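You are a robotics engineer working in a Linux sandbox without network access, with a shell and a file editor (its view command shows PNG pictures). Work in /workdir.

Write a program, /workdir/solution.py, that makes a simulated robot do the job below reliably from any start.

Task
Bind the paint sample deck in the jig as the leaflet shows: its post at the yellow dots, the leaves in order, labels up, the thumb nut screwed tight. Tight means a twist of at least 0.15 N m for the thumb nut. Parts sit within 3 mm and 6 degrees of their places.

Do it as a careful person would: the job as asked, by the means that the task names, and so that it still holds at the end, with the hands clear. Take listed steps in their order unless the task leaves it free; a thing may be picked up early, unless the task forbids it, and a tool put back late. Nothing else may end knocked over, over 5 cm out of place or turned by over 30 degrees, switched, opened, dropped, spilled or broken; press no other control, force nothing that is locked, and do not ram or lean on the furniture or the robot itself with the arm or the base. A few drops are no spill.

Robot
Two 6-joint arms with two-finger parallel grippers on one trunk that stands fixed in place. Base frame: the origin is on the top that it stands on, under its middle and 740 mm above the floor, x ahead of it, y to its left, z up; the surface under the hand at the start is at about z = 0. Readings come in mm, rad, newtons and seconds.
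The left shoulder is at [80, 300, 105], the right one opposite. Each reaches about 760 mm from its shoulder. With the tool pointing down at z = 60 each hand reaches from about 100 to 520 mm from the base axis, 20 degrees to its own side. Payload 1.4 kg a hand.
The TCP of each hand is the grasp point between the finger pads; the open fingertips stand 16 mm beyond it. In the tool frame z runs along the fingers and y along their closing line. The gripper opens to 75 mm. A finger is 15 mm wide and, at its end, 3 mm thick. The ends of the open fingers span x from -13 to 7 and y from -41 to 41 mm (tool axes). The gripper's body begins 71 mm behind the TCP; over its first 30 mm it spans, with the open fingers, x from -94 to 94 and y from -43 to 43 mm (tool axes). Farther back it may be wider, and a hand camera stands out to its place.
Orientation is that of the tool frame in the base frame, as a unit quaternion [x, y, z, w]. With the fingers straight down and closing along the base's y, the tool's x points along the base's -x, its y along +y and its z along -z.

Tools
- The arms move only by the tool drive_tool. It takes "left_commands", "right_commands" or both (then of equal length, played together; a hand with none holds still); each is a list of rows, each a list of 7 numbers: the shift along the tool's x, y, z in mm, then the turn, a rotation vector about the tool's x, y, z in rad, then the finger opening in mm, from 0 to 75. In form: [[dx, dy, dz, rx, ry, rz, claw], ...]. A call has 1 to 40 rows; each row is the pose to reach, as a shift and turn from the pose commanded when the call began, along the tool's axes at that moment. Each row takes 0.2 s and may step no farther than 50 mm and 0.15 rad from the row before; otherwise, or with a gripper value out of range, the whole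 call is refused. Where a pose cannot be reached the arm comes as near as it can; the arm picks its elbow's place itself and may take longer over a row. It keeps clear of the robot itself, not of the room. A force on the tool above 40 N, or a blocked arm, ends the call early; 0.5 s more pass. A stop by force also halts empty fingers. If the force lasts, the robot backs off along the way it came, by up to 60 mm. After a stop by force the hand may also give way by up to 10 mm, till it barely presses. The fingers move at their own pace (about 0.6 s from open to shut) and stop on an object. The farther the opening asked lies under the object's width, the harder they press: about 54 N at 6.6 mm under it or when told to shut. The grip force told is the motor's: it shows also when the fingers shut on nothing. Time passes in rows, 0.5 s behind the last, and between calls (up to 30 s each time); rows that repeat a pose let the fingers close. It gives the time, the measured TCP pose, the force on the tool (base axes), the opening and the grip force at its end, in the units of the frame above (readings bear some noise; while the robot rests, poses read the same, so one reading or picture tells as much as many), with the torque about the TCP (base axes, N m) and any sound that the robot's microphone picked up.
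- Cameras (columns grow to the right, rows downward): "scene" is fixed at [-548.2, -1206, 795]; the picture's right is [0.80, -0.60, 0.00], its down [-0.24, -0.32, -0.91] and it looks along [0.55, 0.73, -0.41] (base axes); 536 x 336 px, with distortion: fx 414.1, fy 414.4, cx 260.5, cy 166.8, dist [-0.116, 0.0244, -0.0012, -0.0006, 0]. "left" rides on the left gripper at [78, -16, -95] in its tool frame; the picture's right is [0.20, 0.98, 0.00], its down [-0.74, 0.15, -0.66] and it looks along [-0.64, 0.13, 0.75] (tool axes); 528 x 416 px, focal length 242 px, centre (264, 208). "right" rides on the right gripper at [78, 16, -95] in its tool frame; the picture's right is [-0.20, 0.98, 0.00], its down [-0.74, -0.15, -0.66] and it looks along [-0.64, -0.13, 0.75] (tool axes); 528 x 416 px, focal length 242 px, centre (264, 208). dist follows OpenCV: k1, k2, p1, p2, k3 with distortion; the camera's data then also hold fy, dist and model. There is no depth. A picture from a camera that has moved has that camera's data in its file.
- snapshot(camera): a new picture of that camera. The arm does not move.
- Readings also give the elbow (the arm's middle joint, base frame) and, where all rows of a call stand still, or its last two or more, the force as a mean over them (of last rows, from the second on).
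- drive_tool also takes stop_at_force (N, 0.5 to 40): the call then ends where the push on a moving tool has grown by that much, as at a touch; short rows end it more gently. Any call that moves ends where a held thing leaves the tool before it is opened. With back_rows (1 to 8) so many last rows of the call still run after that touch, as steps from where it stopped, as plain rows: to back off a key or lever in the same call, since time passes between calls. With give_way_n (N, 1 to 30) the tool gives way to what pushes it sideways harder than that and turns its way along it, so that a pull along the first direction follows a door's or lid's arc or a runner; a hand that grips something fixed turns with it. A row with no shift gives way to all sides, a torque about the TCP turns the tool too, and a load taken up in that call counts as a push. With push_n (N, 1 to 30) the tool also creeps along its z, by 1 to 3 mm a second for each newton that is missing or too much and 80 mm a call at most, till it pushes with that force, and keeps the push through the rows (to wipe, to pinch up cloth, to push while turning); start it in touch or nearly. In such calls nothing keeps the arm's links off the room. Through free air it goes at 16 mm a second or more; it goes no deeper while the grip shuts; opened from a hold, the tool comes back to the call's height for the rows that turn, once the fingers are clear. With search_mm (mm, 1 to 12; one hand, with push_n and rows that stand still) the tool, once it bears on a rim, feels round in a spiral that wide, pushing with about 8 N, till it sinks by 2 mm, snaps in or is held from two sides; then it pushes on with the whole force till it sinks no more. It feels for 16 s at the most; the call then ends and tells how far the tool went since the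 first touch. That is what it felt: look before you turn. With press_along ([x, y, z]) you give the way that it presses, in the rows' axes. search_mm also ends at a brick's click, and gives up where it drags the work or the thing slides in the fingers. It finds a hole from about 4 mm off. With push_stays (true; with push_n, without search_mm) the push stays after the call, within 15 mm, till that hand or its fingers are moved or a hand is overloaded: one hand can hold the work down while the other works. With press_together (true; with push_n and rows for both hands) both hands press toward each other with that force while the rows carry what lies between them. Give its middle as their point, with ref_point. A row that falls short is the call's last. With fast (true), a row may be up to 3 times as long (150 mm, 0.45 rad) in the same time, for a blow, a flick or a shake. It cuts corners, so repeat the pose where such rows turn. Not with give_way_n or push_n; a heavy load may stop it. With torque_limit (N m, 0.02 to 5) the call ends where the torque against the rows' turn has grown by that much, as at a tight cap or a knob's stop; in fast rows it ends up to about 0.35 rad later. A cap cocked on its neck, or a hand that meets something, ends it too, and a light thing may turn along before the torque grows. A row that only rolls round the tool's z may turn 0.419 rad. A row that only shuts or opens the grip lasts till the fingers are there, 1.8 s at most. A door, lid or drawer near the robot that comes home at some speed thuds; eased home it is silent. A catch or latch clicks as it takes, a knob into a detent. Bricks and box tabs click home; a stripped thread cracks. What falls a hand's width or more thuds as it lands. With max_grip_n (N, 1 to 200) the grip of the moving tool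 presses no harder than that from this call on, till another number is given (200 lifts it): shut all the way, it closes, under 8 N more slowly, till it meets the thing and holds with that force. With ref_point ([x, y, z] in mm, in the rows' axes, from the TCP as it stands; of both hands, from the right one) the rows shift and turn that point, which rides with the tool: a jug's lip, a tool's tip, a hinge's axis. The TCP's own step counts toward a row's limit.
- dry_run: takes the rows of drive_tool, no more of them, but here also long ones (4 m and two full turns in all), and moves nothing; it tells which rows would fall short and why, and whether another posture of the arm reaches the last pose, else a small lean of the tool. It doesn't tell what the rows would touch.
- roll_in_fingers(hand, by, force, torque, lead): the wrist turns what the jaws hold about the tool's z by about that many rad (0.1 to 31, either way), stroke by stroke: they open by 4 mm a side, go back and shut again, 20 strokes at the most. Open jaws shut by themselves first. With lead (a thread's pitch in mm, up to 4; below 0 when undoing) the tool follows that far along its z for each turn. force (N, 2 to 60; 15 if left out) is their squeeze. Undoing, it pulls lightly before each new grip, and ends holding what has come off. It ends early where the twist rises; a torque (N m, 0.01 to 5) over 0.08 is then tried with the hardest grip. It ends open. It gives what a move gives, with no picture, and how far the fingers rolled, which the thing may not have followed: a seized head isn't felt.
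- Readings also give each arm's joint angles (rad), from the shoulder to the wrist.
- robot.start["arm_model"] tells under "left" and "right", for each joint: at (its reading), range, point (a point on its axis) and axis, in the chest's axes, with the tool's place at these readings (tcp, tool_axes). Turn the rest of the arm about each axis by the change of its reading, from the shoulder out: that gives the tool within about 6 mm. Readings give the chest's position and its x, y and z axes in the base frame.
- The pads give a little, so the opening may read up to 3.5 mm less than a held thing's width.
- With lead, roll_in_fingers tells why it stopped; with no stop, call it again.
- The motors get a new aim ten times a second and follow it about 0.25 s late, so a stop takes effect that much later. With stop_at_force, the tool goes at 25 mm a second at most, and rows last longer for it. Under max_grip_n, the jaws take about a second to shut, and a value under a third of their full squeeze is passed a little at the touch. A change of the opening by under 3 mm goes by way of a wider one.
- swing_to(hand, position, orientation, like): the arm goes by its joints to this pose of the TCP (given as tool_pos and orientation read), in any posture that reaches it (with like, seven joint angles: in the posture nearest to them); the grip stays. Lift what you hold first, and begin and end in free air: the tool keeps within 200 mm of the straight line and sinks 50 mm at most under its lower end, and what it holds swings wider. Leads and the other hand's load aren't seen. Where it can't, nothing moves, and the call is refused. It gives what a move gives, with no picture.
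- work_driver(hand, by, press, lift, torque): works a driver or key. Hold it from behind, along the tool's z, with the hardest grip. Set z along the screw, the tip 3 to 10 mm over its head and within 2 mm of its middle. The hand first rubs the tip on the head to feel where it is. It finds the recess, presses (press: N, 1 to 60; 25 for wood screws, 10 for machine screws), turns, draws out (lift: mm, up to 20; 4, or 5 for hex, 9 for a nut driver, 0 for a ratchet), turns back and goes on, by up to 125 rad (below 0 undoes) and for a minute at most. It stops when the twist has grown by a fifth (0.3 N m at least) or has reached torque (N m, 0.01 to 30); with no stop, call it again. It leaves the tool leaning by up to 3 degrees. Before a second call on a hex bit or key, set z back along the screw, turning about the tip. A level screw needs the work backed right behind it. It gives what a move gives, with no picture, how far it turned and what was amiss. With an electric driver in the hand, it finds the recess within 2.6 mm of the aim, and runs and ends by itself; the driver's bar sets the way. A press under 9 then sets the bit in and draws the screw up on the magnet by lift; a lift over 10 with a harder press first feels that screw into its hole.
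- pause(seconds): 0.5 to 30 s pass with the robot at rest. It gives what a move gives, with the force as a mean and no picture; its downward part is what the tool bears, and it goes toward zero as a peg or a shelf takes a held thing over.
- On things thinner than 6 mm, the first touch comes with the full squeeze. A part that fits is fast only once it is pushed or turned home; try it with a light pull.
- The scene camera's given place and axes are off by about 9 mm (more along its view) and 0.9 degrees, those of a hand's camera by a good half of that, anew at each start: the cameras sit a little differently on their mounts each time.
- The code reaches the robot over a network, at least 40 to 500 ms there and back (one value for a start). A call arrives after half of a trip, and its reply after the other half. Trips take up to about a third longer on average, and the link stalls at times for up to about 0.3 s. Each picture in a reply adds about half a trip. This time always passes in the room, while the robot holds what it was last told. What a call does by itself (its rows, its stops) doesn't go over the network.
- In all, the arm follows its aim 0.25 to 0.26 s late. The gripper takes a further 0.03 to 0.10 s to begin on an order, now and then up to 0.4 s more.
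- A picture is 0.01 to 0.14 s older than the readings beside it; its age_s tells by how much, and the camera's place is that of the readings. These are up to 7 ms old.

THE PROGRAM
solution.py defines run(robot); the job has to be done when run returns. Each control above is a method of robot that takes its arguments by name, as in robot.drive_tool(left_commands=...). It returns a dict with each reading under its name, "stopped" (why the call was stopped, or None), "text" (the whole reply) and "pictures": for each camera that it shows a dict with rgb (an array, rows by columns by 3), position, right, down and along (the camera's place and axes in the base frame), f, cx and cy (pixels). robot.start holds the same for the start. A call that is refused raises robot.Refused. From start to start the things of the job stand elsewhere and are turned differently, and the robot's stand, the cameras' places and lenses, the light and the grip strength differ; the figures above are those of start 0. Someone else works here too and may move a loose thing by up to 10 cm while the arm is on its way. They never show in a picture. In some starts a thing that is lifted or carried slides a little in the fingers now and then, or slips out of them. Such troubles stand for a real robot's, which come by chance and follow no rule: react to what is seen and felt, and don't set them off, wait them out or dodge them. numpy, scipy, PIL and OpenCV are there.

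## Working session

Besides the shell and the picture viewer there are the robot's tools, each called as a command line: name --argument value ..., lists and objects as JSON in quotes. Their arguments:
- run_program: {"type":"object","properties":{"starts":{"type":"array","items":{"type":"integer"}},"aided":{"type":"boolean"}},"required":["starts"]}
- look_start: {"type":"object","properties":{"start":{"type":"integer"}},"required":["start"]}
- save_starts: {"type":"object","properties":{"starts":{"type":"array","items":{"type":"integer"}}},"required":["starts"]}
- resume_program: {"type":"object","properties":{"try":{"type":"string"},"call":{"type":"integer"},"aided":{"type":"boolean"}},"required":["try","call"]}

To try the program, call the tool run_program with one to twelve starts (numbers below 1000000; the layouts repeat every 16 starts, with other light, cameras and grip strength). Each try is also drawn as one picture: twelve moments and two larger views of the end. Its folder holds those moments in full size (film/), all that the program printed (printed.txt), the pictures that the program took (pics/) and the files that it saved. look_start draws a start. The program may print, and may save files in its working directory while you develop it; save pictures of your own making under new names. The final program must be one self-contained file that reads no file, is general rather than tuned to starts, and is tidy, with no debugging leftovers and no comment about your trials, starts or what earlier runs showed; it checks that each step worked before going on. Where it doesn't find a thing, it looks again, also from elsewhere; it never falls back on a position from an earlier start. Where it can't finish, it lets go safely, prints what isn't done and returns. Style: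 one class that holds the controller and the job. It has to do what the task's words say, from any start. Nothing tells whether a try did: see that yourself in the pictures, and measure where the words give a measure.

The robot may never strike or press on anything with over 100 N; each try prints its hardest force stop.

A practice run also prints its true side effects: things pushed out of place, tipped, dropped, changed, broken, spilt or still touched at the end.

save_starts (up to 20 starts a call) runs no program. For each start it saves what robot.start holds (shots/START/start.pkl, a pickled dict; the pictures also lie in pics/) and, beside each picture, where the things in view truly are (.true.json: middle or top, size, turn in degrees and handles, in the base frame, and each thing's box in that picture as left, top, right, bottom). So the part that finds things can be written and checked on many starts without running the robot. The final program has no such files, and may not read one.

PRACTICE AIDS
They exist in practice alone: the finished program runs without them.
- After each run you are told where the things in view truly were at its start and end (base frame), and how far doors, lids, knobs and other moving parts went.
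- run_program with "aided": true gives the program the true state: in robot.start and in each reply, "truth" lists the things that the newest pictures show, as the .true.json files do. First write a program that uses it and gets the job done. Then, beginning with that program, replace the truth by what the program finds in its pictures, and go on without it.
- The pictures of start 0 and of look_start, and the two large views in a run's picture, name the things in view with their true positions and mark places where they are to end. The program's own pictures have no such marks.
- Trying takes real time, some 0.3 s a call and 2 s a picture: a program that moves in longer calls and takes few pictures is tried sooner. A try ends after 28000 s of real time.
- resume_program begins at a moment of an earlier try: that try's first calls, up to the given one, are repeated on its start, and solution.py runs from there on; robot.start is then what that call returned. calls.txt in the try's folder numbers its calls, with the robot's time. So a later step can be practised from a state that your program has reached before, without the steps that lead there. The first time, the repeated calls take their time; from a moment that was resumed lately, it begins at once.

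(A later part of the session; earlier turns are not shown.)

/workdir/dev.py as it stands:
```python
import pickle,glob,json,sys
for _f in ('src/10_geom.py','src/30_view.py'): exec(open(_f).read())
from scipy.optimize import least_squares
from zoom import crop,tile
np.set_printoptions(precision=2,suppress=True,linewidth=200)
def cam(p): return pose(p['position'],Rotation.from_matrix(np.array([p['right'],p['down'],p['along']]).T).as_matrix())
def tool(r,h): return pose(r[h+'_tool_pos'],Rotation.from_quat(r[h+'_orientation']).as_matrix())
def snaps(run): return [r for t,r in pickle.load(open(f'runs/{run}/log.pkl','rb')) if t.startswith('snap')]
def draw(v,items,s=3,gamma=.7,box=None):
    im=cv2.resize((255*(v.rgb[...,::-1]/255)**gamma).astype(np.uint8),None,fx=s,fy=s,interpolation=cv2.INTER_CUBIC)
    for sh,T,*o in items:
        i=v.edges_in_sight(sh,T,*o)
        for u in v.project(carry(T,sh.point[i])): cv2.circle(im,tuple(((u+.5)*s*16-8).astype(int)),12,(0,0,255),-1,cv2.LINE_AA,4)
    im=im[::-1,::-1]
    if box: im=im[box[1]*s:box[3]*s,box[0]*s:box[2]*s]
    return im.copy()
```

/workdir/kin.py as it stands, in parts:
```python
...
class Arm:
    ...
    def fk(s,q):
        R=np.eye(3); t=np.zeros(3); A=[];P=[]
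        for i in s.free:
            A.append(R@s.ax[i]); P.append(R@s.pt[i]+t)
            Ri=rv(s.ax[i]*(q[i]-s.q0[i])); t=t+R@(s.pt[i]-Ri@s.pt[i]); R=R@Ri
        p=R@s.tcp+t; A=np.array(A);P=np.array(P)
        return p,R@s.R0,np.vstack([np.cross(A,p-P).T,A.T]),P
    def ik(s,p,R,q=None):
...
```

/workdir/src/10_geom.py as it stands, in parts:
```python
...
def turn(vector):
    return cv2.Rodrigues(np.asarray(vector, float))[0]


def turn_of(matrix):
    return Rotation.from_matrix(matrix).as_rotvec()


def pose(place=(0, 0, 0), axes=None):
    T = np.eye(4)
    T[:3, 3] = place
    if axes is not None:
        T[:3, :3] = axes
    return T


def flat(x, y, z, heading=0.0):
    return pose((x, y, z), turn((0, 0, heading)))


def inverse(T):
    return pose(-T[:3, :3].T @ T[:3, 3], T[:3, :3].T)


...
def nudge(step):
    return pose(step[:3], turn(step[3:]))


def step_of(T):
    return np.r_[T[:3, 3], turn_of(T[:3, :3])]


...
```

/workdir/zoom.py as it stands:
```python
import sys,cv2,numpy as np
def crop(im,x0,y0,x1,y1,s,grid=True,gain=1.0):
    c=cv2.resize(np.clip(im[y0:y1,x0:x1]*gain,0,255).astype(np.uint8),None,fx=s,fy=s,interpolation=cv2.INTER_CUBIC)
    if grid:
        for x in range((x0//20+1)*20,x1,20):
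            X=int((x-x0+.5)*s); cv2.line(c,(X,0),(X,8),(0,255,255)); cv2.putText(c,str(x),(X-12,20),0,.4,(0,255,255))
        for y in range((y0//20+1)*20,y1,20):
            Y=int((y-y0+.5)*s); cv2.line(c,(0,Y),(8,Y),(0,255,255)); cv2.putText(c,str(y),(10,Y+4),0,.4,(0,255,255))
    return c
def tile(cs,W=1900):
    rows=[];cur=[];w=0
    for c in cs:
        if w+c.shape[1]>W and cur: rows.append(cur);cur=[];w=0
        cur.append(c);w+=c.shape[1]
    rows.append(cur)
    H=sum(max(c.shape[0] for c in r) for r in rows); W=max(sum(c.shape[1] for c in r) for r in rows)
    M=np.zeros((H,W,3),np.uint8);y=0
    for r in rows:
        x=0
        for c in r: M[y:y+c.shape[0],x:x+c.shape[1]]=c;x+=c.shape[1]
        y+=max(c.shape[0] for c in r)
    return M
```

View /workdir/v/a.png

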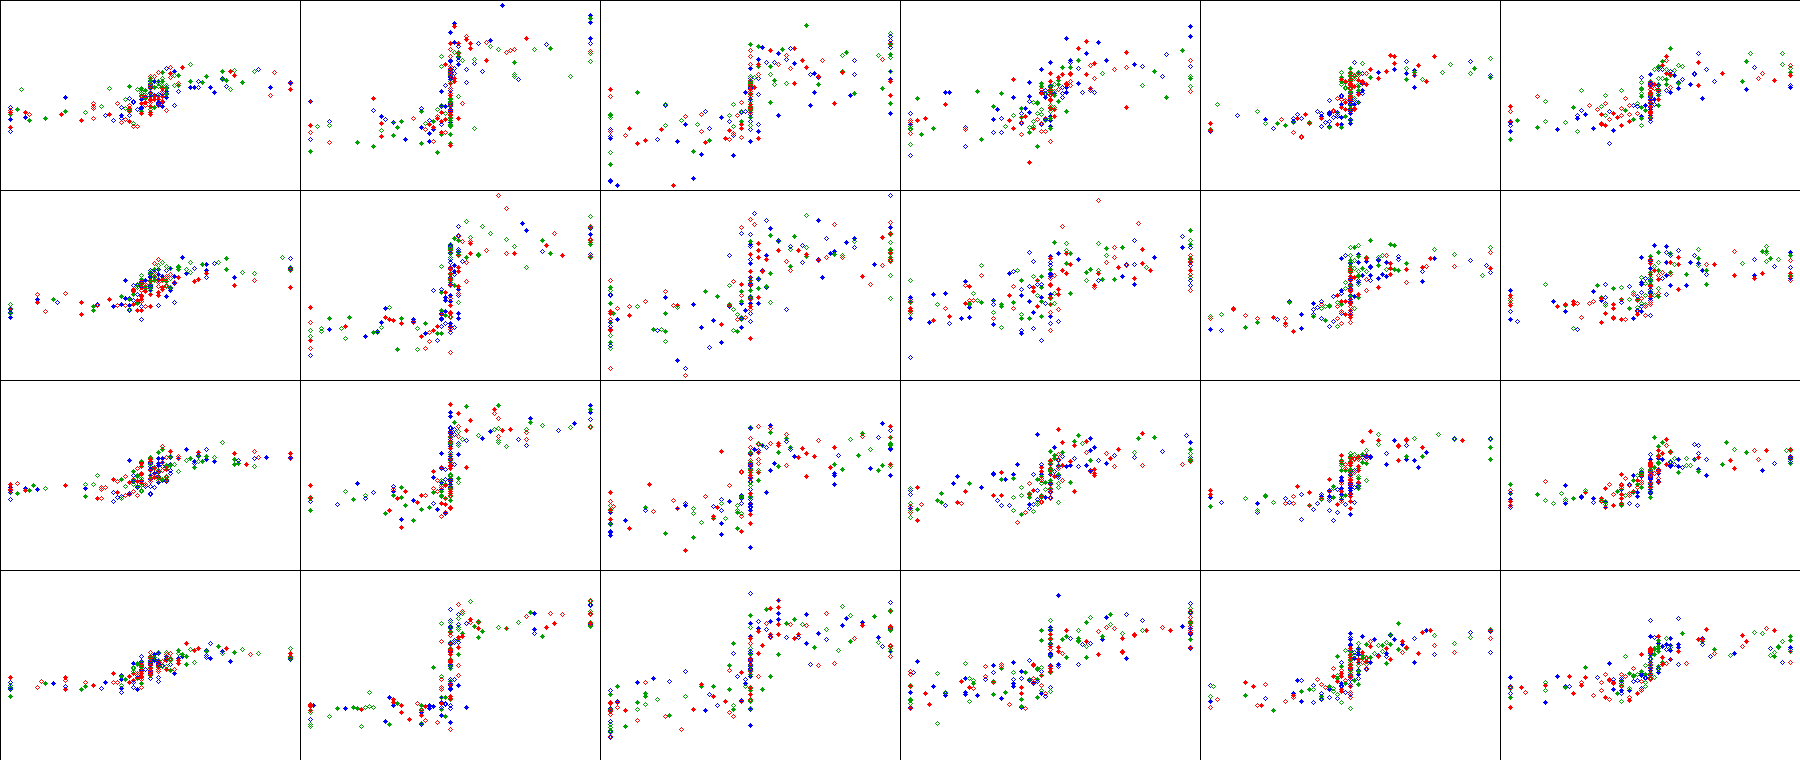

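```bash
cd /workdir; ls -l --time-style=full-iso runs/007_start1*/ | grep -E "solution|printed|film.png" | cut -c30-; head -3 runs/007_start13/calls.txt | cut -c1-250; cat > fr2.py <<'E'
from dev import *
from kin import Arm
s=13
st=pickle.load(open(f'shots/{s}/start.pkl','rb')); D=pickle.load(open(glob.glob(f'runs/007_start{s}/fr.pkl')[0],'rb'))
for h in ('left','right'):
    A=Arm(st,h); Q=np.array([r[h+'_joint angles'] for *_,r in D]); C=np.array([A.ik(*c[h],q)[0] for (c,*_),q in zip(D,Q)])
    tau=np.array([A.fk(q)[2].T@np.r_[np.array(r[h+'_wrist_force'])/1000,r[h+'_wrist_torque']] for q,(*_,r) in zip(Q,D)])
    Q=np.degrees(Q[:,A.free]); C=np.degrees(C[:,A.free]); S=(C-Q)
    for j in range(6):
        k=np.polyfit(S[:90,j],tau[:90,j],1); print(h,j,'Nm/deg',k,'resid deg %.3f'%(np.std(tau[:90,j]-np.polyval(k,S[:90,j]))/abs(k[0])),end=' ')
        dQ=np.diff(Q[:,j]); m=(np.abs(dQ)>.15); x=S[1:,j]; sg=np.sign(dQ); pr=[(x[i]-x[i-1]) for i in range(1,len(x)) if m[i] and m[i-1] and sg[i]==sg[i-1]]
        mm=m[:89]; print('consecutive same-dir diff %.2f'%np.std(pr),'tau half %.2f std %.2f'%(np.mean(tau[1:90,j][mm]*sg[:89][mm]),np.std(tau[1:90,j][mm]*sg[:89][mm])))
    if h=='left': print(np.c_[Q[20:40,0],S[20:40,0],tau[20:40,0],Q[20:40,2],S[20:40,2],tau[20:40,2]])
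E
python3 fr2.py
```

```text
046 1970-01-01 00:00:00.000000000 +0000 film.png
  0 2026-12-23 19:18:12.235407686 +0000 printed.txt
531 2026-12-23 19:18:11.933354384 +0000 solution.py
780 1970-01-01 00:00:00.000000000 +0000 film.png
  0 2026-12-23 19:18:12.350101860 +0000 printed.txt
531 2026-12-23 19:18:12.056812887 +0000 solution.py
1 3.0 s drive_tool
2 4.2 s drive_tool
3 5.4 s drive_tool
left 0 Nm/deg [-0.71  0.05] resid deg 0.324 consecutive same-dir diff 0.13 tau half -0.20 std 0.22
left 1 Nm/deg [0.7  0.28] resid deg 0.576 consecutive same-dir diff 0.27 tau half 0.46 std 0.42
left 2 Nm/deg [-2.02  0.09] resid deg 0.389 consecutive same-dir diff 0.32 tau half -1.38 std 0.69
left 3 Nm/deg [1.81 0.06] resid deg 0.439 consecutive same-dir diff 0.32 tau half 0.89 std 0.59
left 4 Nm/deg [-0.03  0.01] resid deg 3.662 consecutive same-dir diff 0.18 tau half -0.01 std 0.11
left 5 Nm/deg [-0.07  0.02] resid deg 1.482 consecutive same-dir diff 0.19 tau half -0.04 std 0.10
[[31.63  0.24 -0.34 66.18  0.6  -1.99]
 [31.63  0.    0.12 66.41 -0.11  0.49]
 [31.51  0.22 -0.11 66.29 -0.18  0.76]
 [31.63  0.28 -0.09 65.89 -0.64  0.96]
 [31.63  0.21  0.22 65.89 -1.03  0.54]
 [31.8   0.29 -0.65 65.6  -0.27  1.77]
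 [31.91  0.2  -0.15 65.6   0.13  0.78]
 [32.09  0.21 -0.23 65.6   0.95 -1.11]
 [32.09  0.22 -0.32 66.81  0.17 -1.28]
 [31.8   0.26 -0.02 66.98  0.67 -2.61]
 [31.8  -0.06 -0.03 68.18  0.2  -1.62]
 [30.08 -0.26  0.4  68.18  0.27 -0.42]
 [27.67 -0.29  0.09 73.22  0.7  -1.57]
 [28.88  0.26 -0.09 74.43  0.35 -0.37]
 [29.62  0.24 -0.19 75.97  0.51 -1.29]
 [30.88  0.21 -0.3  73.28 -0.65  1.44]
 [30.88  0.18  0.17 73.11 -0.71  1.57]
 [29.22 -0.17  0.4  66.98 -0.66  1.95]
 [28.3  -0.34 -0.01 65.49 -0.37  1.95]
 [26.41 -0.3   0.67 65.49 -0.2   1.34]]
right 0 Nm/deg [-0.68  0.02] resid deg 0.280 consecutive same-dir diff 0.11 tau half -0.16 std 0.18
right 1 Nm/deg [0.46 0.15] resid deg 0.862 consecutive same-dir diff 0.33 tau half 0.25 std 0.46
right 2 Nm/deg [-1.73 -0.12] resid deg 0.441 consecutive same-dir diff 0.41 tau half -1.17 std 0.80
right 3 Nm/deg [ 0.98 -0.04] resid deg 0.775 consecutive same-dir diff 0.31 tau half 0.51 std 0.80
right 4 Nm/deg [ 0.02 -0.01] resid deg 4.597 consecutive same-dir diff 0.23 tau half 0.02 std 0.11
right 5 Nm/deg [-0.16  0.02] resid deg 0.536 consecutive same-dir diff 0.23 tau half -0.06 std 0.09
```

```bash
cd /workdir; cat > err2.py <<'E'
from dev import *
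from kin import Arm
FP,FT=pickle.load(open('fing.pkl','rb')); P,poses,q,info=pickle.load(open('jig.pkl','rb'))
for s in (12,13):
  st=pickle.load(open(f'shots/{s}/start.pkl','rb')); L=snaps(f'005_start{s}')
  for h in ('left','right'):
    A=Arm(st,h); ks=[k for k in poses if k[:2]==(s,h) and q[k]>.78]; M=inverse(cam(st['pictures'][h]))@tool(st,h)
    D=[]
    for k in ks:
        r=L[k[2]]; read=cam(r['pictures'][h])@M; qq=np.array(r[h+'_joint angles']); pv=tool(L[k[2]-1],h); d=step_of(inverse(pv)@read)
        qb=A.ik(*(lambda T:(T[:3,3],T[:3,:3]))(pv@nudge(.85*d)),qq)[0]
        p,R,J,Pt=A.fk(qq); lev=np.array([np.cross(J[3:,j],Pt[min(j+3,5)]*.5+p*.5-Pt[j])[2] for j in range(6)])/300
        D.append((read,J,np.clip((qq-qb)[A.free]/.006,-1,1),lev,poses[k]))
    for name,use in (('const',[]),('offs',[0]),('offs+rot',[0,1]),('+sag',[0,1,2]),('+play',[0,1,3]),('all',[0,1,2,3])):
        def res(x):
            o,m,g,b=[x[6*i:6*i+6]*(i in use) for i in range(4)]; W=flat(330+x[24],50+x[25],2.2+x[27],x[26]/57.3); r=[]
            for read,J,sg,lev,Tc in D:
                e=J@np.radians(o+g*lev+b*sg); T=pose(read[:3,3]+e[:3],turn(e[3:])@read[:3,:3])
                if not use: T=pose(read[:3,3]+x[:3],turn(x[3:6]/57.3)@read[:3,:3])
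                obs=W@inverse(Tc)@FT[(s,h)]@nudge(np.r_[m[:3]*0,m[3:]/57.3])
                r+=[np.r_[(obs[:3,3]-T[:3,3])/.5,turn_of(obs[:3,:3]@T[:3,:3].T)*57.3/.2]]
            return np.r_[np.ravel(r),x/np.r_[[2]*6,[.4]*6,[.5]*6,[.3]*6,20,20,5,1.5]]
        o=least_squares(res,np.zeros(28)); r=o.fun[:-28].reshape(-1,6)*[.5,.5,.5,.2,.2,.2]
        print(s,h,'%-9s'%name,r.std(0),*([] if name!='all' else ['\n   off',o.x[:6],'rot',o.x[9:12],'sag',o.x[13:17],'play',o.x[18:24],'W',o.x[24:]]))
E
python3 err2.py
```

```text
12 left const     [1.07 1.02 0.68 0.28 0.18 0.19]
12 left offs      [0.71 0.91 0.59 0.22 0.17 0.19]
12 left offs+rot  [0.75 0.87 0.56 0.17 0.18 0.19]
12 left +sag      [0.63 0.84 0.52 0.17 0.16 0.19]
12 left +play     [0.58 0.61 0.42 0.18 0.14 0.1 ]
12 left all       [0.46 0.52 0.44 0.19 0.13 0.1 ] 
   off [ 0.16 -0.3  -0.18  1.08  0.99 -0.42] rot [ 0.23  0.31 -0.07] sag [-0.39 -0.58 -0.92 -0.3 ] play [-0.19 -0.03  0.03 -0.   -0.15 -0.03] W [-4.4   1.15  0.22 -0.8 ]
12 right const     [0.88 0.65 0.55 0.26 0.43 0.21]
12 right offs      [0.71 0.54 0.5  0.18 0.12 0.19]
12 right offs+rot  [0.68 0.51 0.49 0.2  0.09 0.19]
12 right +sag      [0.66 0.5  0.46 0.2  0.09 0.19]
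12 right +play     [0.51 0.44 0.48 0.19 0.08 0.14]
12 right all       [0.48 0.4  0.45 0.19 0.07 0.14] 
   off [ 1.08  1.34 -0.08 -1.12 -0.1  -2.48] rot [-0.01 -0.06 -0.38] sag [ 0.44 -0.03 -0.67 -0.28] play [-0.13 -0.   -0.   -0.03 -0.05 -0.02] W [-1.8   7.2   1.83 -1.98]
13 left const     [0.79 0.76 0.37 0.17 0.17 0.18]
13 left offs      [0.67 0.78 0.46 0.15 0.14 0.18]
13 left offs+rot  [0.7  0.75 0.44 0.14 0.14 0.18]
13 left +sag      [0.57 0.71 0.38 0.15 0.13 0.18]
13 left +play     [0.47 0.61 0.26 0.12 0.11 0.09]
13 left all       [0.36 0.51 0.27 0.13 0.1  0.09] 
   off [-0.09 -0.52 -0.28 -0.28  0.72 -0.25] rot [ 0.19  0.09 -0.02] sag [-0.48 -0.35 -0.97 -0.37] play [-0.17 -0.04  0.01 -0.01 -0.11 -0.04] W [ 2.87  1.33  0.44 -0.89]
13 right const     [1.64 1.65 0.73 0.63 0.89 0.27]
13 right offs      [1.23 0.85 0.66 0.19 0.25 0.17]
13 right offs+rot  [1.23 0.77 0.63 0.22 0.21 0.16]
13 right +sag      [1.22 0.71 0.57 0.22 0.22 0.16]
13 right +play     [1.02 0.42 0.55 0.18 0.19 0.13]
13 right all       [1.03 0.42 0.52 0.18 0.19 0.13] 
   off [-2.    0.47  1.06 -0.91 -1.43 -5.61] rot [ 0.07 -0.18 -0.41] sag [ 0.23  0.38 -0.14 -0.08] play [-0.21 -0.   -0.01 -0.05 -0.11 -0.12] W [11.79 -7.74 -0.32 -0.72]
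```

```bash
cd /workdir && ls -la . src && cat src/10_geom.py && cat src/30_view.py
```

```text
.:
total 208
drwxr-xr-x  8 agent agent  4096 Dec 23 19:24 .
drwxr-xr-x 22 root  root   4096 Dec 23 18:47 ..
-rw-r--r--  1 agent agent  1525 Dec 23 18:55 base.py
-rw-r--r--  1 agent agent  2842 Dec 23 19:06 bundle.py
-rw-r--r--  1 agent agent   996 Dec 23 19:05 dev.py
-rw-r--r--  1 agent agent  1249 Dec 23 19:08 err1.py
-rw-r--r--  1 agent agent  1761 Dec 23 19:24 err2.py
-rw-r--r--  1 agent agent  5834 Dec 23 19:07 fing.pkl
-rw-r--r--  1 agent agent  1123 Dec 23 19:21 fr1.py
-rw-r--r--  1 agent agent  1097 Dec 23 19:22 fr2.py
-rw-r--r--  1 agent agent  2686 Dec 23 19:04 geo1.py
-rw-r--r--  1 agent agent  1628 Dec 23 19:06 geo2.py
-rw-r--r--  1 agent agent  3046 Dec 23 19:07 geo3.py
-rw-r--r--  1 agent agent  2718 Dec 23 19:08 geo4.py
-rw-r--r--  1 agent agent  2648 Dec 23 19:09 geo5.py
-rw-r--r--  1 agent agent 99457 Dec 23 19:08 jig.pkl
-rw-r--r--  1 agent agent  2542 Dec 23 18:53 kin.py
-rw-r--r--  1 agent agent   711 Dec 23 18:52 mont.py
drwxr-xr-x  2 agent agent  4096 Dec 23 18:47 pics
drwxr-xr-x 10 agent agent  4096 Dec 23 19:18 runs
drwxr-xr-x 18 agent agent  4096 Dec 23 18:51 shots
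-rw-r--r--  1 agent agent  2531 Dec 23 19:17 solution.py
drwxr-xr-x  2 agent agent  4096 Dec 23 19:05 src
drwxr-xr-x  3 agent agent  4096 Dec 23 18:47 start0
-rw-r--r--  1 agent agent   818 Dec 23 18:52 tab.py
drwxr-xr-x  2 agent agent  4096 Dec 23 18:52 v
-rw-r--r--  1 agent agent  1011 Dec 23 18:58 zoom.py

src:
total 20
drwxr-xr-x 2 agent agent 4096 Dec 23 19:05 .
drwxr-xr-x 8 agent agent 4096 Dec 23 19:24 ..
-rw-r--r-- 1 agent agent 3750 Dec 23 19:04 10_geom.py
-rw-r--r-- 1 agent agent 4113 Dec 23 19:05 30_view.py
import itertools

import cv2
import numpy as np
from scipy.spatial import ConvexHull
from scipy.spatial.transform import Rotation

# ---------------------------------------------------------------- poses (4 x 4 matrices, mm and rad)

UP = np.array([0.0, 0.0, 1.0])


def turn(vector):
    return cv2.Rodrigues(np.asarray(vector, float))[0]


def turn_of(matrix):
    return Rotation.from_matrix(matrix).as_rotvec()


def pose(place=(0, 0, 0), axes=None):
    T = np.eye(4)
    T[:3, 3] = place
    if axes is not None:
        T[:3, :3] = axes
    return T


def flat(x, y, z, heading=0.0):
    return pose((x, y, z), turn((0, 0, heading)))


def inverse(T):
    return pose(-T[:3, :3].T @ T[:3, 3], T[:3, :3].T)


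def carry(T, points):
    return np.asarray(points, float) @ T[:3, :3].T + T[:3, 3]


def nudge(step):
    return pose(step[:3], turn(step[3:]))


def step_of(T):
    return np.r_[T[:3, 3], turn_of(T[:3, :3])]


def heading_of(T):
    return np.arctan2(T[1, 0], T[0, 0])


def wrap(angle):
    return (angle + np.pi) % (2 * np.pi) - np.pi


def unit(v):
    return v / np.maximum(np.linalg.norm(v, axis=-1, keepdims=True), 1e-9)


# ---------------------------------------------------------------- edge models

def box(x, y, z):
    return np.array(list(itertools.product(x, y, z)), float)


def ring(x, y, z, radius, n=24):
    a = np.arange(n) * 2 * np.pi / n
    return np.c_[x + radius * np.cos(a), y + radius * np.sin(a), np.full(n, float(z))]


class Shape:
    """Convex solids and marks on them, kept as points along their edges."""

    def __init__(self):
        self.solids = []
        self.point, self.along, self.face_a, self.face_b = (np.zeros((0, 3)) for _ in range(4))
        self.tag = np.zeros(0, "U8")
        self.smooth = np.zeros(0, bool)

    def edge(self, p, q, face_a, face_b, tag, spacing, smooth=False):
        n = max(1, int(np.linalg.norm(q - p) / spacing))
        self.point = np.r_[self.point, p + np.outer((np.arange(n) + 0.5) / n, q - p)]
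        self.along = np.r_[self.along, np.tile(unit(q - p), (n, 1))]
        self.face_a = np.r_[self.face_a, np.tile(face_a, (n, 1))]
        self.face_b = np.r_[self.face_b, np.tile(face_b, (n, 1))]
        self.tag = np.r_[self.tag, [tag] * n]
        self.smooth = np.r_[self.smooth, [smooth] * n]

    def solid(self, corners, tag="", spacing=3.0):
        hull = ConvexHull(corners)
        self.solids.append((np.unique(hull.equations.round(6), axis=0), np.asarray(corners, float)))
        if not tag:
            return self
        for i, others in enumerate(hull.neighbors):
            for k, j in enumerate(others):
                a, b = hull.equations[i, :3], hull.equations[j, :3]
                if i < j and a @ b < 0.9999:
                    p, q = hull.points[np.delete(hull.simplices[i], k)]
                    self.edge(p, q, a, b, tag, spacing, smooth=a @ b > 0.94)
        return self

    def mark(self, outline, tag, spacing=3.0):
        for p, q in zip(outline, np.roll(outline, -1, 0)):
            self.edge(np.asarray(p, float), np.asarray(q, float), UP, UP, tag, spacing)
        return self

    def hides(self, points, eye):
        """Which points lie behind one of the solids, seen from the eye (all in the shape's frame)."""
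        hidden = np.zeros(len(points), bool)
        ray = eye - points
        for planes, _ in self.solids:
            depth = points @ planes[:, :3].T + planes[:, 3] + 0.05
            rate = ray @ planes[:, :3].T
            rate = np.where(np.abs(rate) < 1e-9, 1e-9, rate)
            t = -depth / rate
            enter = np.where(rate < 0, t, 0).max(1).clip(0)
            leave = np.where(rate > 0, t, 1).min(1).clip(None, 1)
            hidden |= enter < leave
        return hidden


# ---------------------------------------------------------------- pictures

class View:
    """One picture of a hand camera. All poses in here are in the camera's frame."""

    def __init__(self, picture):
        self.rgb = np.asarray(picture["rgb"], np.float32)[..., :3]
        self.f = picture["f"]
        self.centre = np.array([picture["cx"], picture["cy"]]) - 0.5
        self.size = np.array(self.rgb.shape[1::-1])
        self.tone = np.sqrt(cv2.GaussianBlur(self.rgb, (0, 0), 0.6) + 4.0)
        self.blocked = np.zeros(self.rgb.shape[:2], np.uint8)

    def project(self, points):
        return self.f * points[..., :2] / np.maximum(points[..., 2:], 1.0) + self.centre

    def rays(self, pixels):
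        xy = (np.asarray(pixels, float) - self.centre) / self.f
        return np.concatenate([xy, np.ones_like(xy[..., :1])], -1)

    def inside(self, pixels, margin=2):
        return ((pixels >= margin) & (pixels < self.size - 1 - margin)).all(-1)

    def free(self, pixels):
        u, v = np.clip(pixels.round().astype(int), 0, self.size - 1).T
        return self.inside(pixels) & (self.blocked[v, u] == 0)

    def outline(self, shape, T, grow=0):
        """The pixels that a shape covers."""
        mask = np.zeros_like(self.blocked)
        for _, corners in shape.solids:
            points = carry(T, corners)
            if points[:, 2].min() > 5:
                hull = cv2.convexHull((self.project(points) * 16).astype(np.int32))
                cv2.fillConvexPoly(mask, hull, 1, shift=4)
        return cv2.dilate(mask, disc(grow)) if grow else mask

    def sample(self, image, pixels):
        grid = pixels.reshape(-1, pixels.shape[-2], 2).astype(np.float32)
        values = cv2.remap(image, grid, None, cv2.INTER_LINEAR, borderMode=cv2.BORDER_REPLICATE)
        return values.reshape(pixels.shape[:-1] + image.shape[2:])

    def edges_in_sight(self, shape, T, others=()):
        """Indices of the shape's edge points that the camera should see."""
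        eye = inverse(T)[:3, 3]
        to_eye = unit(eye - shape.point)
        a, b = (to_eye * shape.face_a).sum(1), (to_eye * shape.face_b).sum(1)
        points = carry(T, shape.point)
        seen = np.where(shape.smooth, a * b < 0, np.maximum(a, b) > 0.02) & (points[:, 2] > 20)
        seen &= np.abs((to_eye * shape.along).sum(1)) < 0.97
        index = np.flatnonzero(seen & self.free(self.project(points)))
        index = index[~shape.hides(shape.point[index], eye)]
        for other, place in others:
            back = inverse(place)
            index = index[~other.hides(carry(back, points[index]), back[:3, 3])]
        return index

    def match(self, shape, T, index, reach):
        """For each edge point: the picture's edge across it (pixel, normal, strength)."""
        points = carry(T, shape.point[index])
        pixels = self.project(points)
        along = unit(self.project(points + 0.1 * shape.along[index] @ T[:3, :3].T) - pixels)
        normal = along[:, ::-1] * (1, -1)
        offsets = np.arange(-reach - 1.5, reach + 1.6, 0.5)
        line = pixels[:, None] + offsets[:, None] * normal[:, None]
        profile = sum(self.sample(self.tone, line + k * along[:, None]) for k in (-1.2, 0, 1.2)) / 3
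        change = profile[:, 4:] - profile[:, :-4]
        grey = change.mean(2, keepdims=True)
        strength = np.sqrt(grey[..., 0] ** 2 + 2.0 * ((change - grey) ** 2).sum(2))
        left, mid, right = strength[:, :-2], strength[:, 1:-1], strength[:, 2:]
        offsets = offsets[3:-3]
        score = np.sqrt(mid) * np.exp(-0.5 * (offsets / (0.7 * reach)) ** 2) * ((mid >= left) & (mid > right))
        rows, best = np.arange(len(index)), score.argmax(1)
        left, mid, right = left[rows, best], mid[rows, best], right[rows, best]
        shift = offsets[best] + 0.25 * (right - left) / np.maximum(2 * mid - left - right, 1e-6)
        found = score[rows, best] > 0
        return pixels + np.where(found, shift, 0)[:, None] * normal, normal, np.where(found, mid, 0)


def disc(radius):
    return cv2.getStructuringElement(cv2.MORPH_ELLIPSE, (2 * radius + 1, 2 * radius + 1))
```

```bash
cd /workdir && cat dev.py kin.py base.py geo4.py && cat mont.py zoom.py
```

```text
import pickle,glob,json,sys
for _f in ('src/10_geom.py','src/30_view.py'): exec(open(_f).read())
from scipy.optimize import least_squares
from zoom import crop,tile
np.set_printoptions(precision=2,suppress=True,linewidth=200)
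def cam(p): return pose(p['position'],Rotation.from_matrix(np.array([p['right'],p['down'],p['along']]).T).as_matrix())
def tool(r,h): return pose(r[h+'_tool_pos'],Rotation.from_quat(r[h+'_orientation']).as_matrix())
def snaps(run): return [r for t,r in pickle.load(open(f'runs/{run}/log.pkl','rb')) if t.startswith('snap')]
def draw(v,items,s=3,gamma=.7,box=None):
    im=cv2.resize((255*(v.rgb[...,::-1]/255)**gamma).astype(np.uint8),None,fx=s,fy=s,interpolation=cv2.INTER_CUBIC)
    for sh,T,*o in items:
        i=v.edges_in_sight(sh,T,*o)
        for u in v.project(carry(T,sh.point[i])): cv2.circle(im,tuple(((u+.5)*s*16-8).astype(int)),12,(0,0,255),-1,cv2.LINE_AA,4)
    im=im[::-1,::-1]
    if box: im=im[box[1]*s:box[3]*s,box[0]*s:box[2]*s]
    return im.copy()
import numpy as np, pickle
from scipy.spatial.transform import Rotation as Rot
def rv(v): return Rot.from_rotvec(np.asarray(v,float)).as_matrix()
DOWN=np.diag([-1.,1.,-1.])
def Rz(a): return rv([0,0,np.radians(a)])
class Arm:
    def __init__(s,start,side):
        m=start['arm_model'][side]
        s.q0=np.array(m['at']); s.rng=np.array(m['range']); s.pt=np.array(m['point'])+start['chest position']; s.ax=np.array(m['axis'],float)
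        s.tcp=np.array(m['tcp'])+start['chest position']; s.R0=Rot.from_matrix(np.array(m['tool_axes']).T).as_matrix()
        s.free=[i for i in range(7) if np.linalg.norm(s.ax[i])>.5]
        for i in s.free: s.ax[i]/=np.linalg.norm(s.ax[i])
    def fk(s,q):
        R=np.eye(3); t=np.zeros(3); A=[];P=[]
        for i in s.free:
            A.append(R@s.ax[i]); P.append(R@s.pt[i]+t)
            Ri=rv(s.ax[i]*(q[i]-s.q0[i])); t=t+R@(s.pt[i]-Ri@s.pt[i]); R=R@Ri
        p=R@s.tcp+t; A=np.array(A);P=np.array(P)
        return p,R@s.R0,np.vstack([np.cross(A,p-P).T,A.T]),P
    def ik(s,p,R,q=None):
        q=(s.q0 if q is None else np.array(q)).copy()
        for k in range(80):
            pp,RR,J,_=s.fk(q)
            e=np.r_[p-pp,200*Rot.from_matrix(R@RR.T).as_rotvec()]
            if np.linalg.norm(e)<.02: break
            J=J.copy();J[3:]*=200
            d=np.linalg.solve(J.T@J+25*np.eye(6),J.T@e); d*=min(1,.3/max(abs(d).max(),1e-9))
            q[s.free]+=d; q=np.clip(q,s.rng[:,0],s.rng[:,1])
        return q,np.linalg.norm(e)
if __name__=='__main__':
    st=pickle.load(open('shots/0/start.pkl','rb'))
    np.set_printoptions(precision=2,suppress=True)
    L=Arm(st,'left');Rr=Arm(st,'right')
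    def t(a,p,h,lean=0):
        p=np.array(p,float); az=np.arctan2(p[1]-a.pt[0][1],p[0]-60)
        R=rv(np.radians(lean)*np.array([np.sin(az),-np.cos(az),0]))@Rz(h)@DOWN
        q,e=a.ik(p,R); print('L' if a is L else 'R',p,h,lean,np.degrees(q[a.free]),'%.1f'%e)
    for z in (30,80,130): t(L,[350,50,z],0); t(Rr,[350,50,z],0)
    t(Rr,[390,50,90],0);t(Rr,[390,50,90],0,10);t(Rr,[390,50,90],45);t(L,[390,50,90],0);t(L,[410,26,90],0)
    for l in (0,5,10): t(Rr,[521,-233,30],-90,l)
    t(Rr,[385,-233,30],-90);t(Rr,[267,-233,30],-90);t(Rr,[197,-178,30],0)
    for l in (15,20,30): t(Rr,[605,-277,35],0,l); t(Rr,[607,-151,35],15,l)
    t(Rr,[160,-191,35],45);t(Rr,[189,-386,35],-45);t(Rr,[105,-163,35],70);t(Rr,[64,-182,35],90);t(Rr,[64,-182,35],90,-20);t(Rr,[151,-316,20],0);t(Rr,[151,-316,100],0)
    for p in ([250,300,200],[300,300,250],[200,300,150],[200,200,200]): t(L,p,0);t(L,p,0,-20)
import pickle, numpy as np
from scipy.spatial.transform import Rotation as Rot
np.set_printoptions(precision=1,suppress=True,linewidth=200)
def rv(v): return Rot.from_rotvec(np.asarray(v,float)).as_matrix()
def lg(R): return Rot.from_matrix(R).as_rotvec()
DOWN=np.diag([-1.,1.,-1.])
def ori(h,pitch=0,roll=0): return rv([0,0,np.radians(h)])@rv([0,-np.radians(pitch),0])@rv([np.radians(roll),0,0])@DOWN
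class B:
    def __init__(s,robot):
        s.r=robot; s.last=robot.start; s.w={h:75. for h in('left','right')}; s.log=[]
    def pose(s,h): return np.array(s.last[h+'_tool_pos'],float),Rot.from_quat(s.last[h+'_orientation']).as_matrix()
    def keep(s,r,tag=''):
        s.last={**s.last,**r}; s.log.append((tag,s.last)); return r
    def go(s,h,p,R=None,w=None,step=30,hold=1,**k):
        p0,R0=s.pose(h); R=R0 if R is None else R
        if w is not None: s.w[h]=w
        d=R0.T@(np.array(p,float)-p0); a=lg(R0.T@R)
        n=int(max(1,np.ceil(np.linalg.norm(d)/step),np.ceil(np.linalg.norm(a)/.12)))
        rows=[[*(d*i/n),*(a*i/n),s.w[h]] for i in range(1,n+1)]; rows+=[rows[-1]]*hold
        r=s.keep(s.r.drive_tool(**{h+'_commands':[[float(x) for x in q] for q in rows]},**k),'go')
        p1,R1=s.pose(h)
        print('go',h,np.array(p,float),'err',p1-p,np.degrees(lg(R1@R.T)),'F',r[h+'_wrist_force'],'w',r[h+'_width'],'t',r['time_s'],r['stopped'])
        return r
    def snap(s,c,tag=''):
        r=s.keep(s.r.snapshot(camera=c),'snap'+tag); return r
    def save(s): pickle.dump(s.log,open('log.pkl','wb'))
from bundle import *
FP,FT=pickle.load(open('fing.pkl','rb'))
def hand(w):
    S=Shape()
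    for s in (1,-1):
        lv=lambda z,xf,i,o:[(6.8,s*(w/2+i),z),(xf,s*(w/2+i),z),(6.8,s*(w/2+o),z),(xf,s*(w/2+i+1.5),z)]
        S.solid(lv(16,-3.5,-.1,2.8)+[(-15.5,s*(w/2+.4),5.2)]+lv(-10.2,-28.6,1.1,7.4))
        S.solid(lv(-10.2,-28.6,1.1,7.4)+lv(-58,-69,3.2,27))
    S.solid(box((-70,8),(-70,70),(-85,-58)))
    return S
P={'h': 8.0, 'dx': 83.5, 'dy': 30.7,'dr':8, 'bx': 70.5, 'by': 17.6, 'bz': 24, 'e0': 77.1, 'e1': 85.1, 'ey': 11.7, 'ez': 28.9, 'sx0': 51.7, 'sx1': 64.9, 'y0': 24.4, 'y1': 27.8, 'y2': 32.9, 'sz': 35.3, 'sc': 31, 'tx0': -52.0, 'tx1': -65.5, 'tc': 56.1,'tz':61,'X':95,'Y':45}
def build(P,S):
    g=type('g',(),P)
    S.solid(box((-g.X,g.X),(-g.Y,g.Y),(0,g.h)),'base',4).solid(box((-g.bx,g.bx),(-g.by,g.by),(g.h,g.bz)),'bed',4)
    for s in (1,-1):
        S.solid(box((s*g.e0,s*g.e1),(-g.ey,g.ey),(g.h,g.ez)),'stop')
        for xs,c,z in (((g.sx0,g.sx1),g.sc,g.sz),((g.tx0,g.tx1),g.tc,g.tz)):
            S.solid([(x,s*y,zz) for x in xs for y,zz in ((g.y0,g.h),(g.y0,c),(g.y1,z),(g.y2,z),(g.y2,g.h))],'guide')
        S.mark(ring(g.dx,s*g.dy,g.h+.1,g.dr),'dot')
    return S
if __name__=='__main__':
  sh=build(P,Shape()); obs=[];poses={};nom={};info={}
  for s in (12,13):
    L=snaps(f'005_start{s}')
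    for k in list(range(4,26))+list(range(35,57)):
        h='left' if k<31 else 'right'; r=L[k]; v=View(r['pictures'][h]); v.blocked=v.outline(hand(r[h+'_width']),FT[(s,h)],3)
        T=FT[(s,h)]@inverse(tool(r,h))@flat(330,50,0); key=(s,h,k); nom[key]=T
        # coarse: shift of the blue silhouette
        rgb=v.rgb; blue=((rgb[...,2]>rgb[...,0]*1.15)&(rgb[...,2]>rgb[...,1]*1.05)).astype(np.float32)*2-1; blue[v.blocked>0]=0
        best=None
        for a in np.radians(np.arange(-6,7,2)):
            m=v.outline(sh,T@flat(0,0,0,a)).astype(np.float32)
            c=cv2.matchTemplate(np.pad(blue,40),m,cv2.TM_CCORR); j=np.unravel_index(c.argmax(),c.shape)
            if best is None or c.max()>best[0]: best=(c.max(),a,j[1]-40,j[0]-40)
        poses[key]=pose(axes=turn([-best[3]/300,best[2]/300,0]))@T@flat(0,0,0,best[1]); obs.append((v,key,np.eye(4),None)); info[key]=r
  def prior(k,T): return step_of(inverse(nom[k])@T)/[30,30,30,.1,.1,.1]
  bundle(build,P,[],obs,poses,prior,[14,12,10,8,8,6,6,4,4,3])
  q=bundle(build,P,[k for k in P if k not in('X',)],obs,poses,prior,[4,4,3,3,2.5,2.5,2,2,2]); print(np.array(list(q.values())))
  pickle.dump((P,poses,q,{k:{a:b for a,b in r.items() if a!='pictures'} for k,r in info.items()}),open('jig.pkl','wb'))
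  sh=build(P,Shape())
  cv2.imwrite('v/a.png',tile([draw(obs[i][0],[(sh,poses[obs[i][1]])],2,.7,(60,180,500,416)) for i in (0,7,25,30)]))
import sys,cv2,numpy as np
def mont(files,out,cols=2,scale=1.0,rot=False):
    ims=[cv2.imread(f) for f in files]
    if rot: ims=[cv2.rotate(i,cv2.ROTATE_180) for i in ims]
    ims=[cv2.resize(i,None,fx=scale,fy=scale,interpolation=cv2.INTER_CUBIC) for i in ims]
    h=max(i.shape[0] for i in ims); w=max(i.shape[1] for i in ims)
    rows=(len(ims)+cols-1)//cols
    M=np.zeros((rows*h,cols*w,3),np.uint8)
    for k,i in enumerate(ims):
        M[k//cols*h:k//cols*h+i.shape[0],k%cols*w:k%cols*w+i.shape[1]]=i
        cv2.putText(M,files[k][-24:],(k%cols*w+3,k//cols*h+12),0,0.4,(0,255,255),1)
    cv2.imwrite(out,M)
if __name__=='__main__':
    a=sys.argv
    mont(a[5:],a[1],int(a[2]),float(a[3]),a[4]=='1')
import sys,cv2,numpy as np
def crop(im,x0,y0,x1,y1,s,grid=True,gain=1.0):
    c=cv2.resize(np.clip(im[y0:y1,x0:x1]*gain,0,255).astype(np.uint8),None,fx=s,fy=s,interpolation=cv2.INTER_CUBIC)
    if grid:
        for x in range((x0//20+1)*20,x1,20):
            X=int((x-x0+.5)*s); cv2.line(c,(X,0),(X,8),(0,255,255)); cv2.putText(c,str(x),(X-12,20),0,.4,(0,255,255))
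        for y in range((y0//20+1)*20,y1,20):
            Y=int((y-y0+.5)*s); cv2.line(c,(0,Y),(8,Y),(0,255,255)); cv2.putText(c,str(y),(10,Y+4),0,.4,(0,255,255))
    return c
def tile(cs,W=1900):
    rows=[];cur=[];w=0
    for c in cs:
        if w+c.shape[1]>W and cur: rows.append(cur);cur=[];w=0
        cur.append(c);w+=c.shape[1]
    rows.append(cur)
    H=sum(max(c.shape[0] for c in r) for r in rows); W=max(sum(c.shape[1] for c in r) for r in rows)
    M=np.zeros((H,W,3),np.uint8);y=0
    for r in rows:
        x=0
        for c in r: M[y:y+c.shape[0],x:x+c.shape[1]]=c;x+=c.shape[1]
        y+=max(c.shape[0] for c in r)
    return M
```

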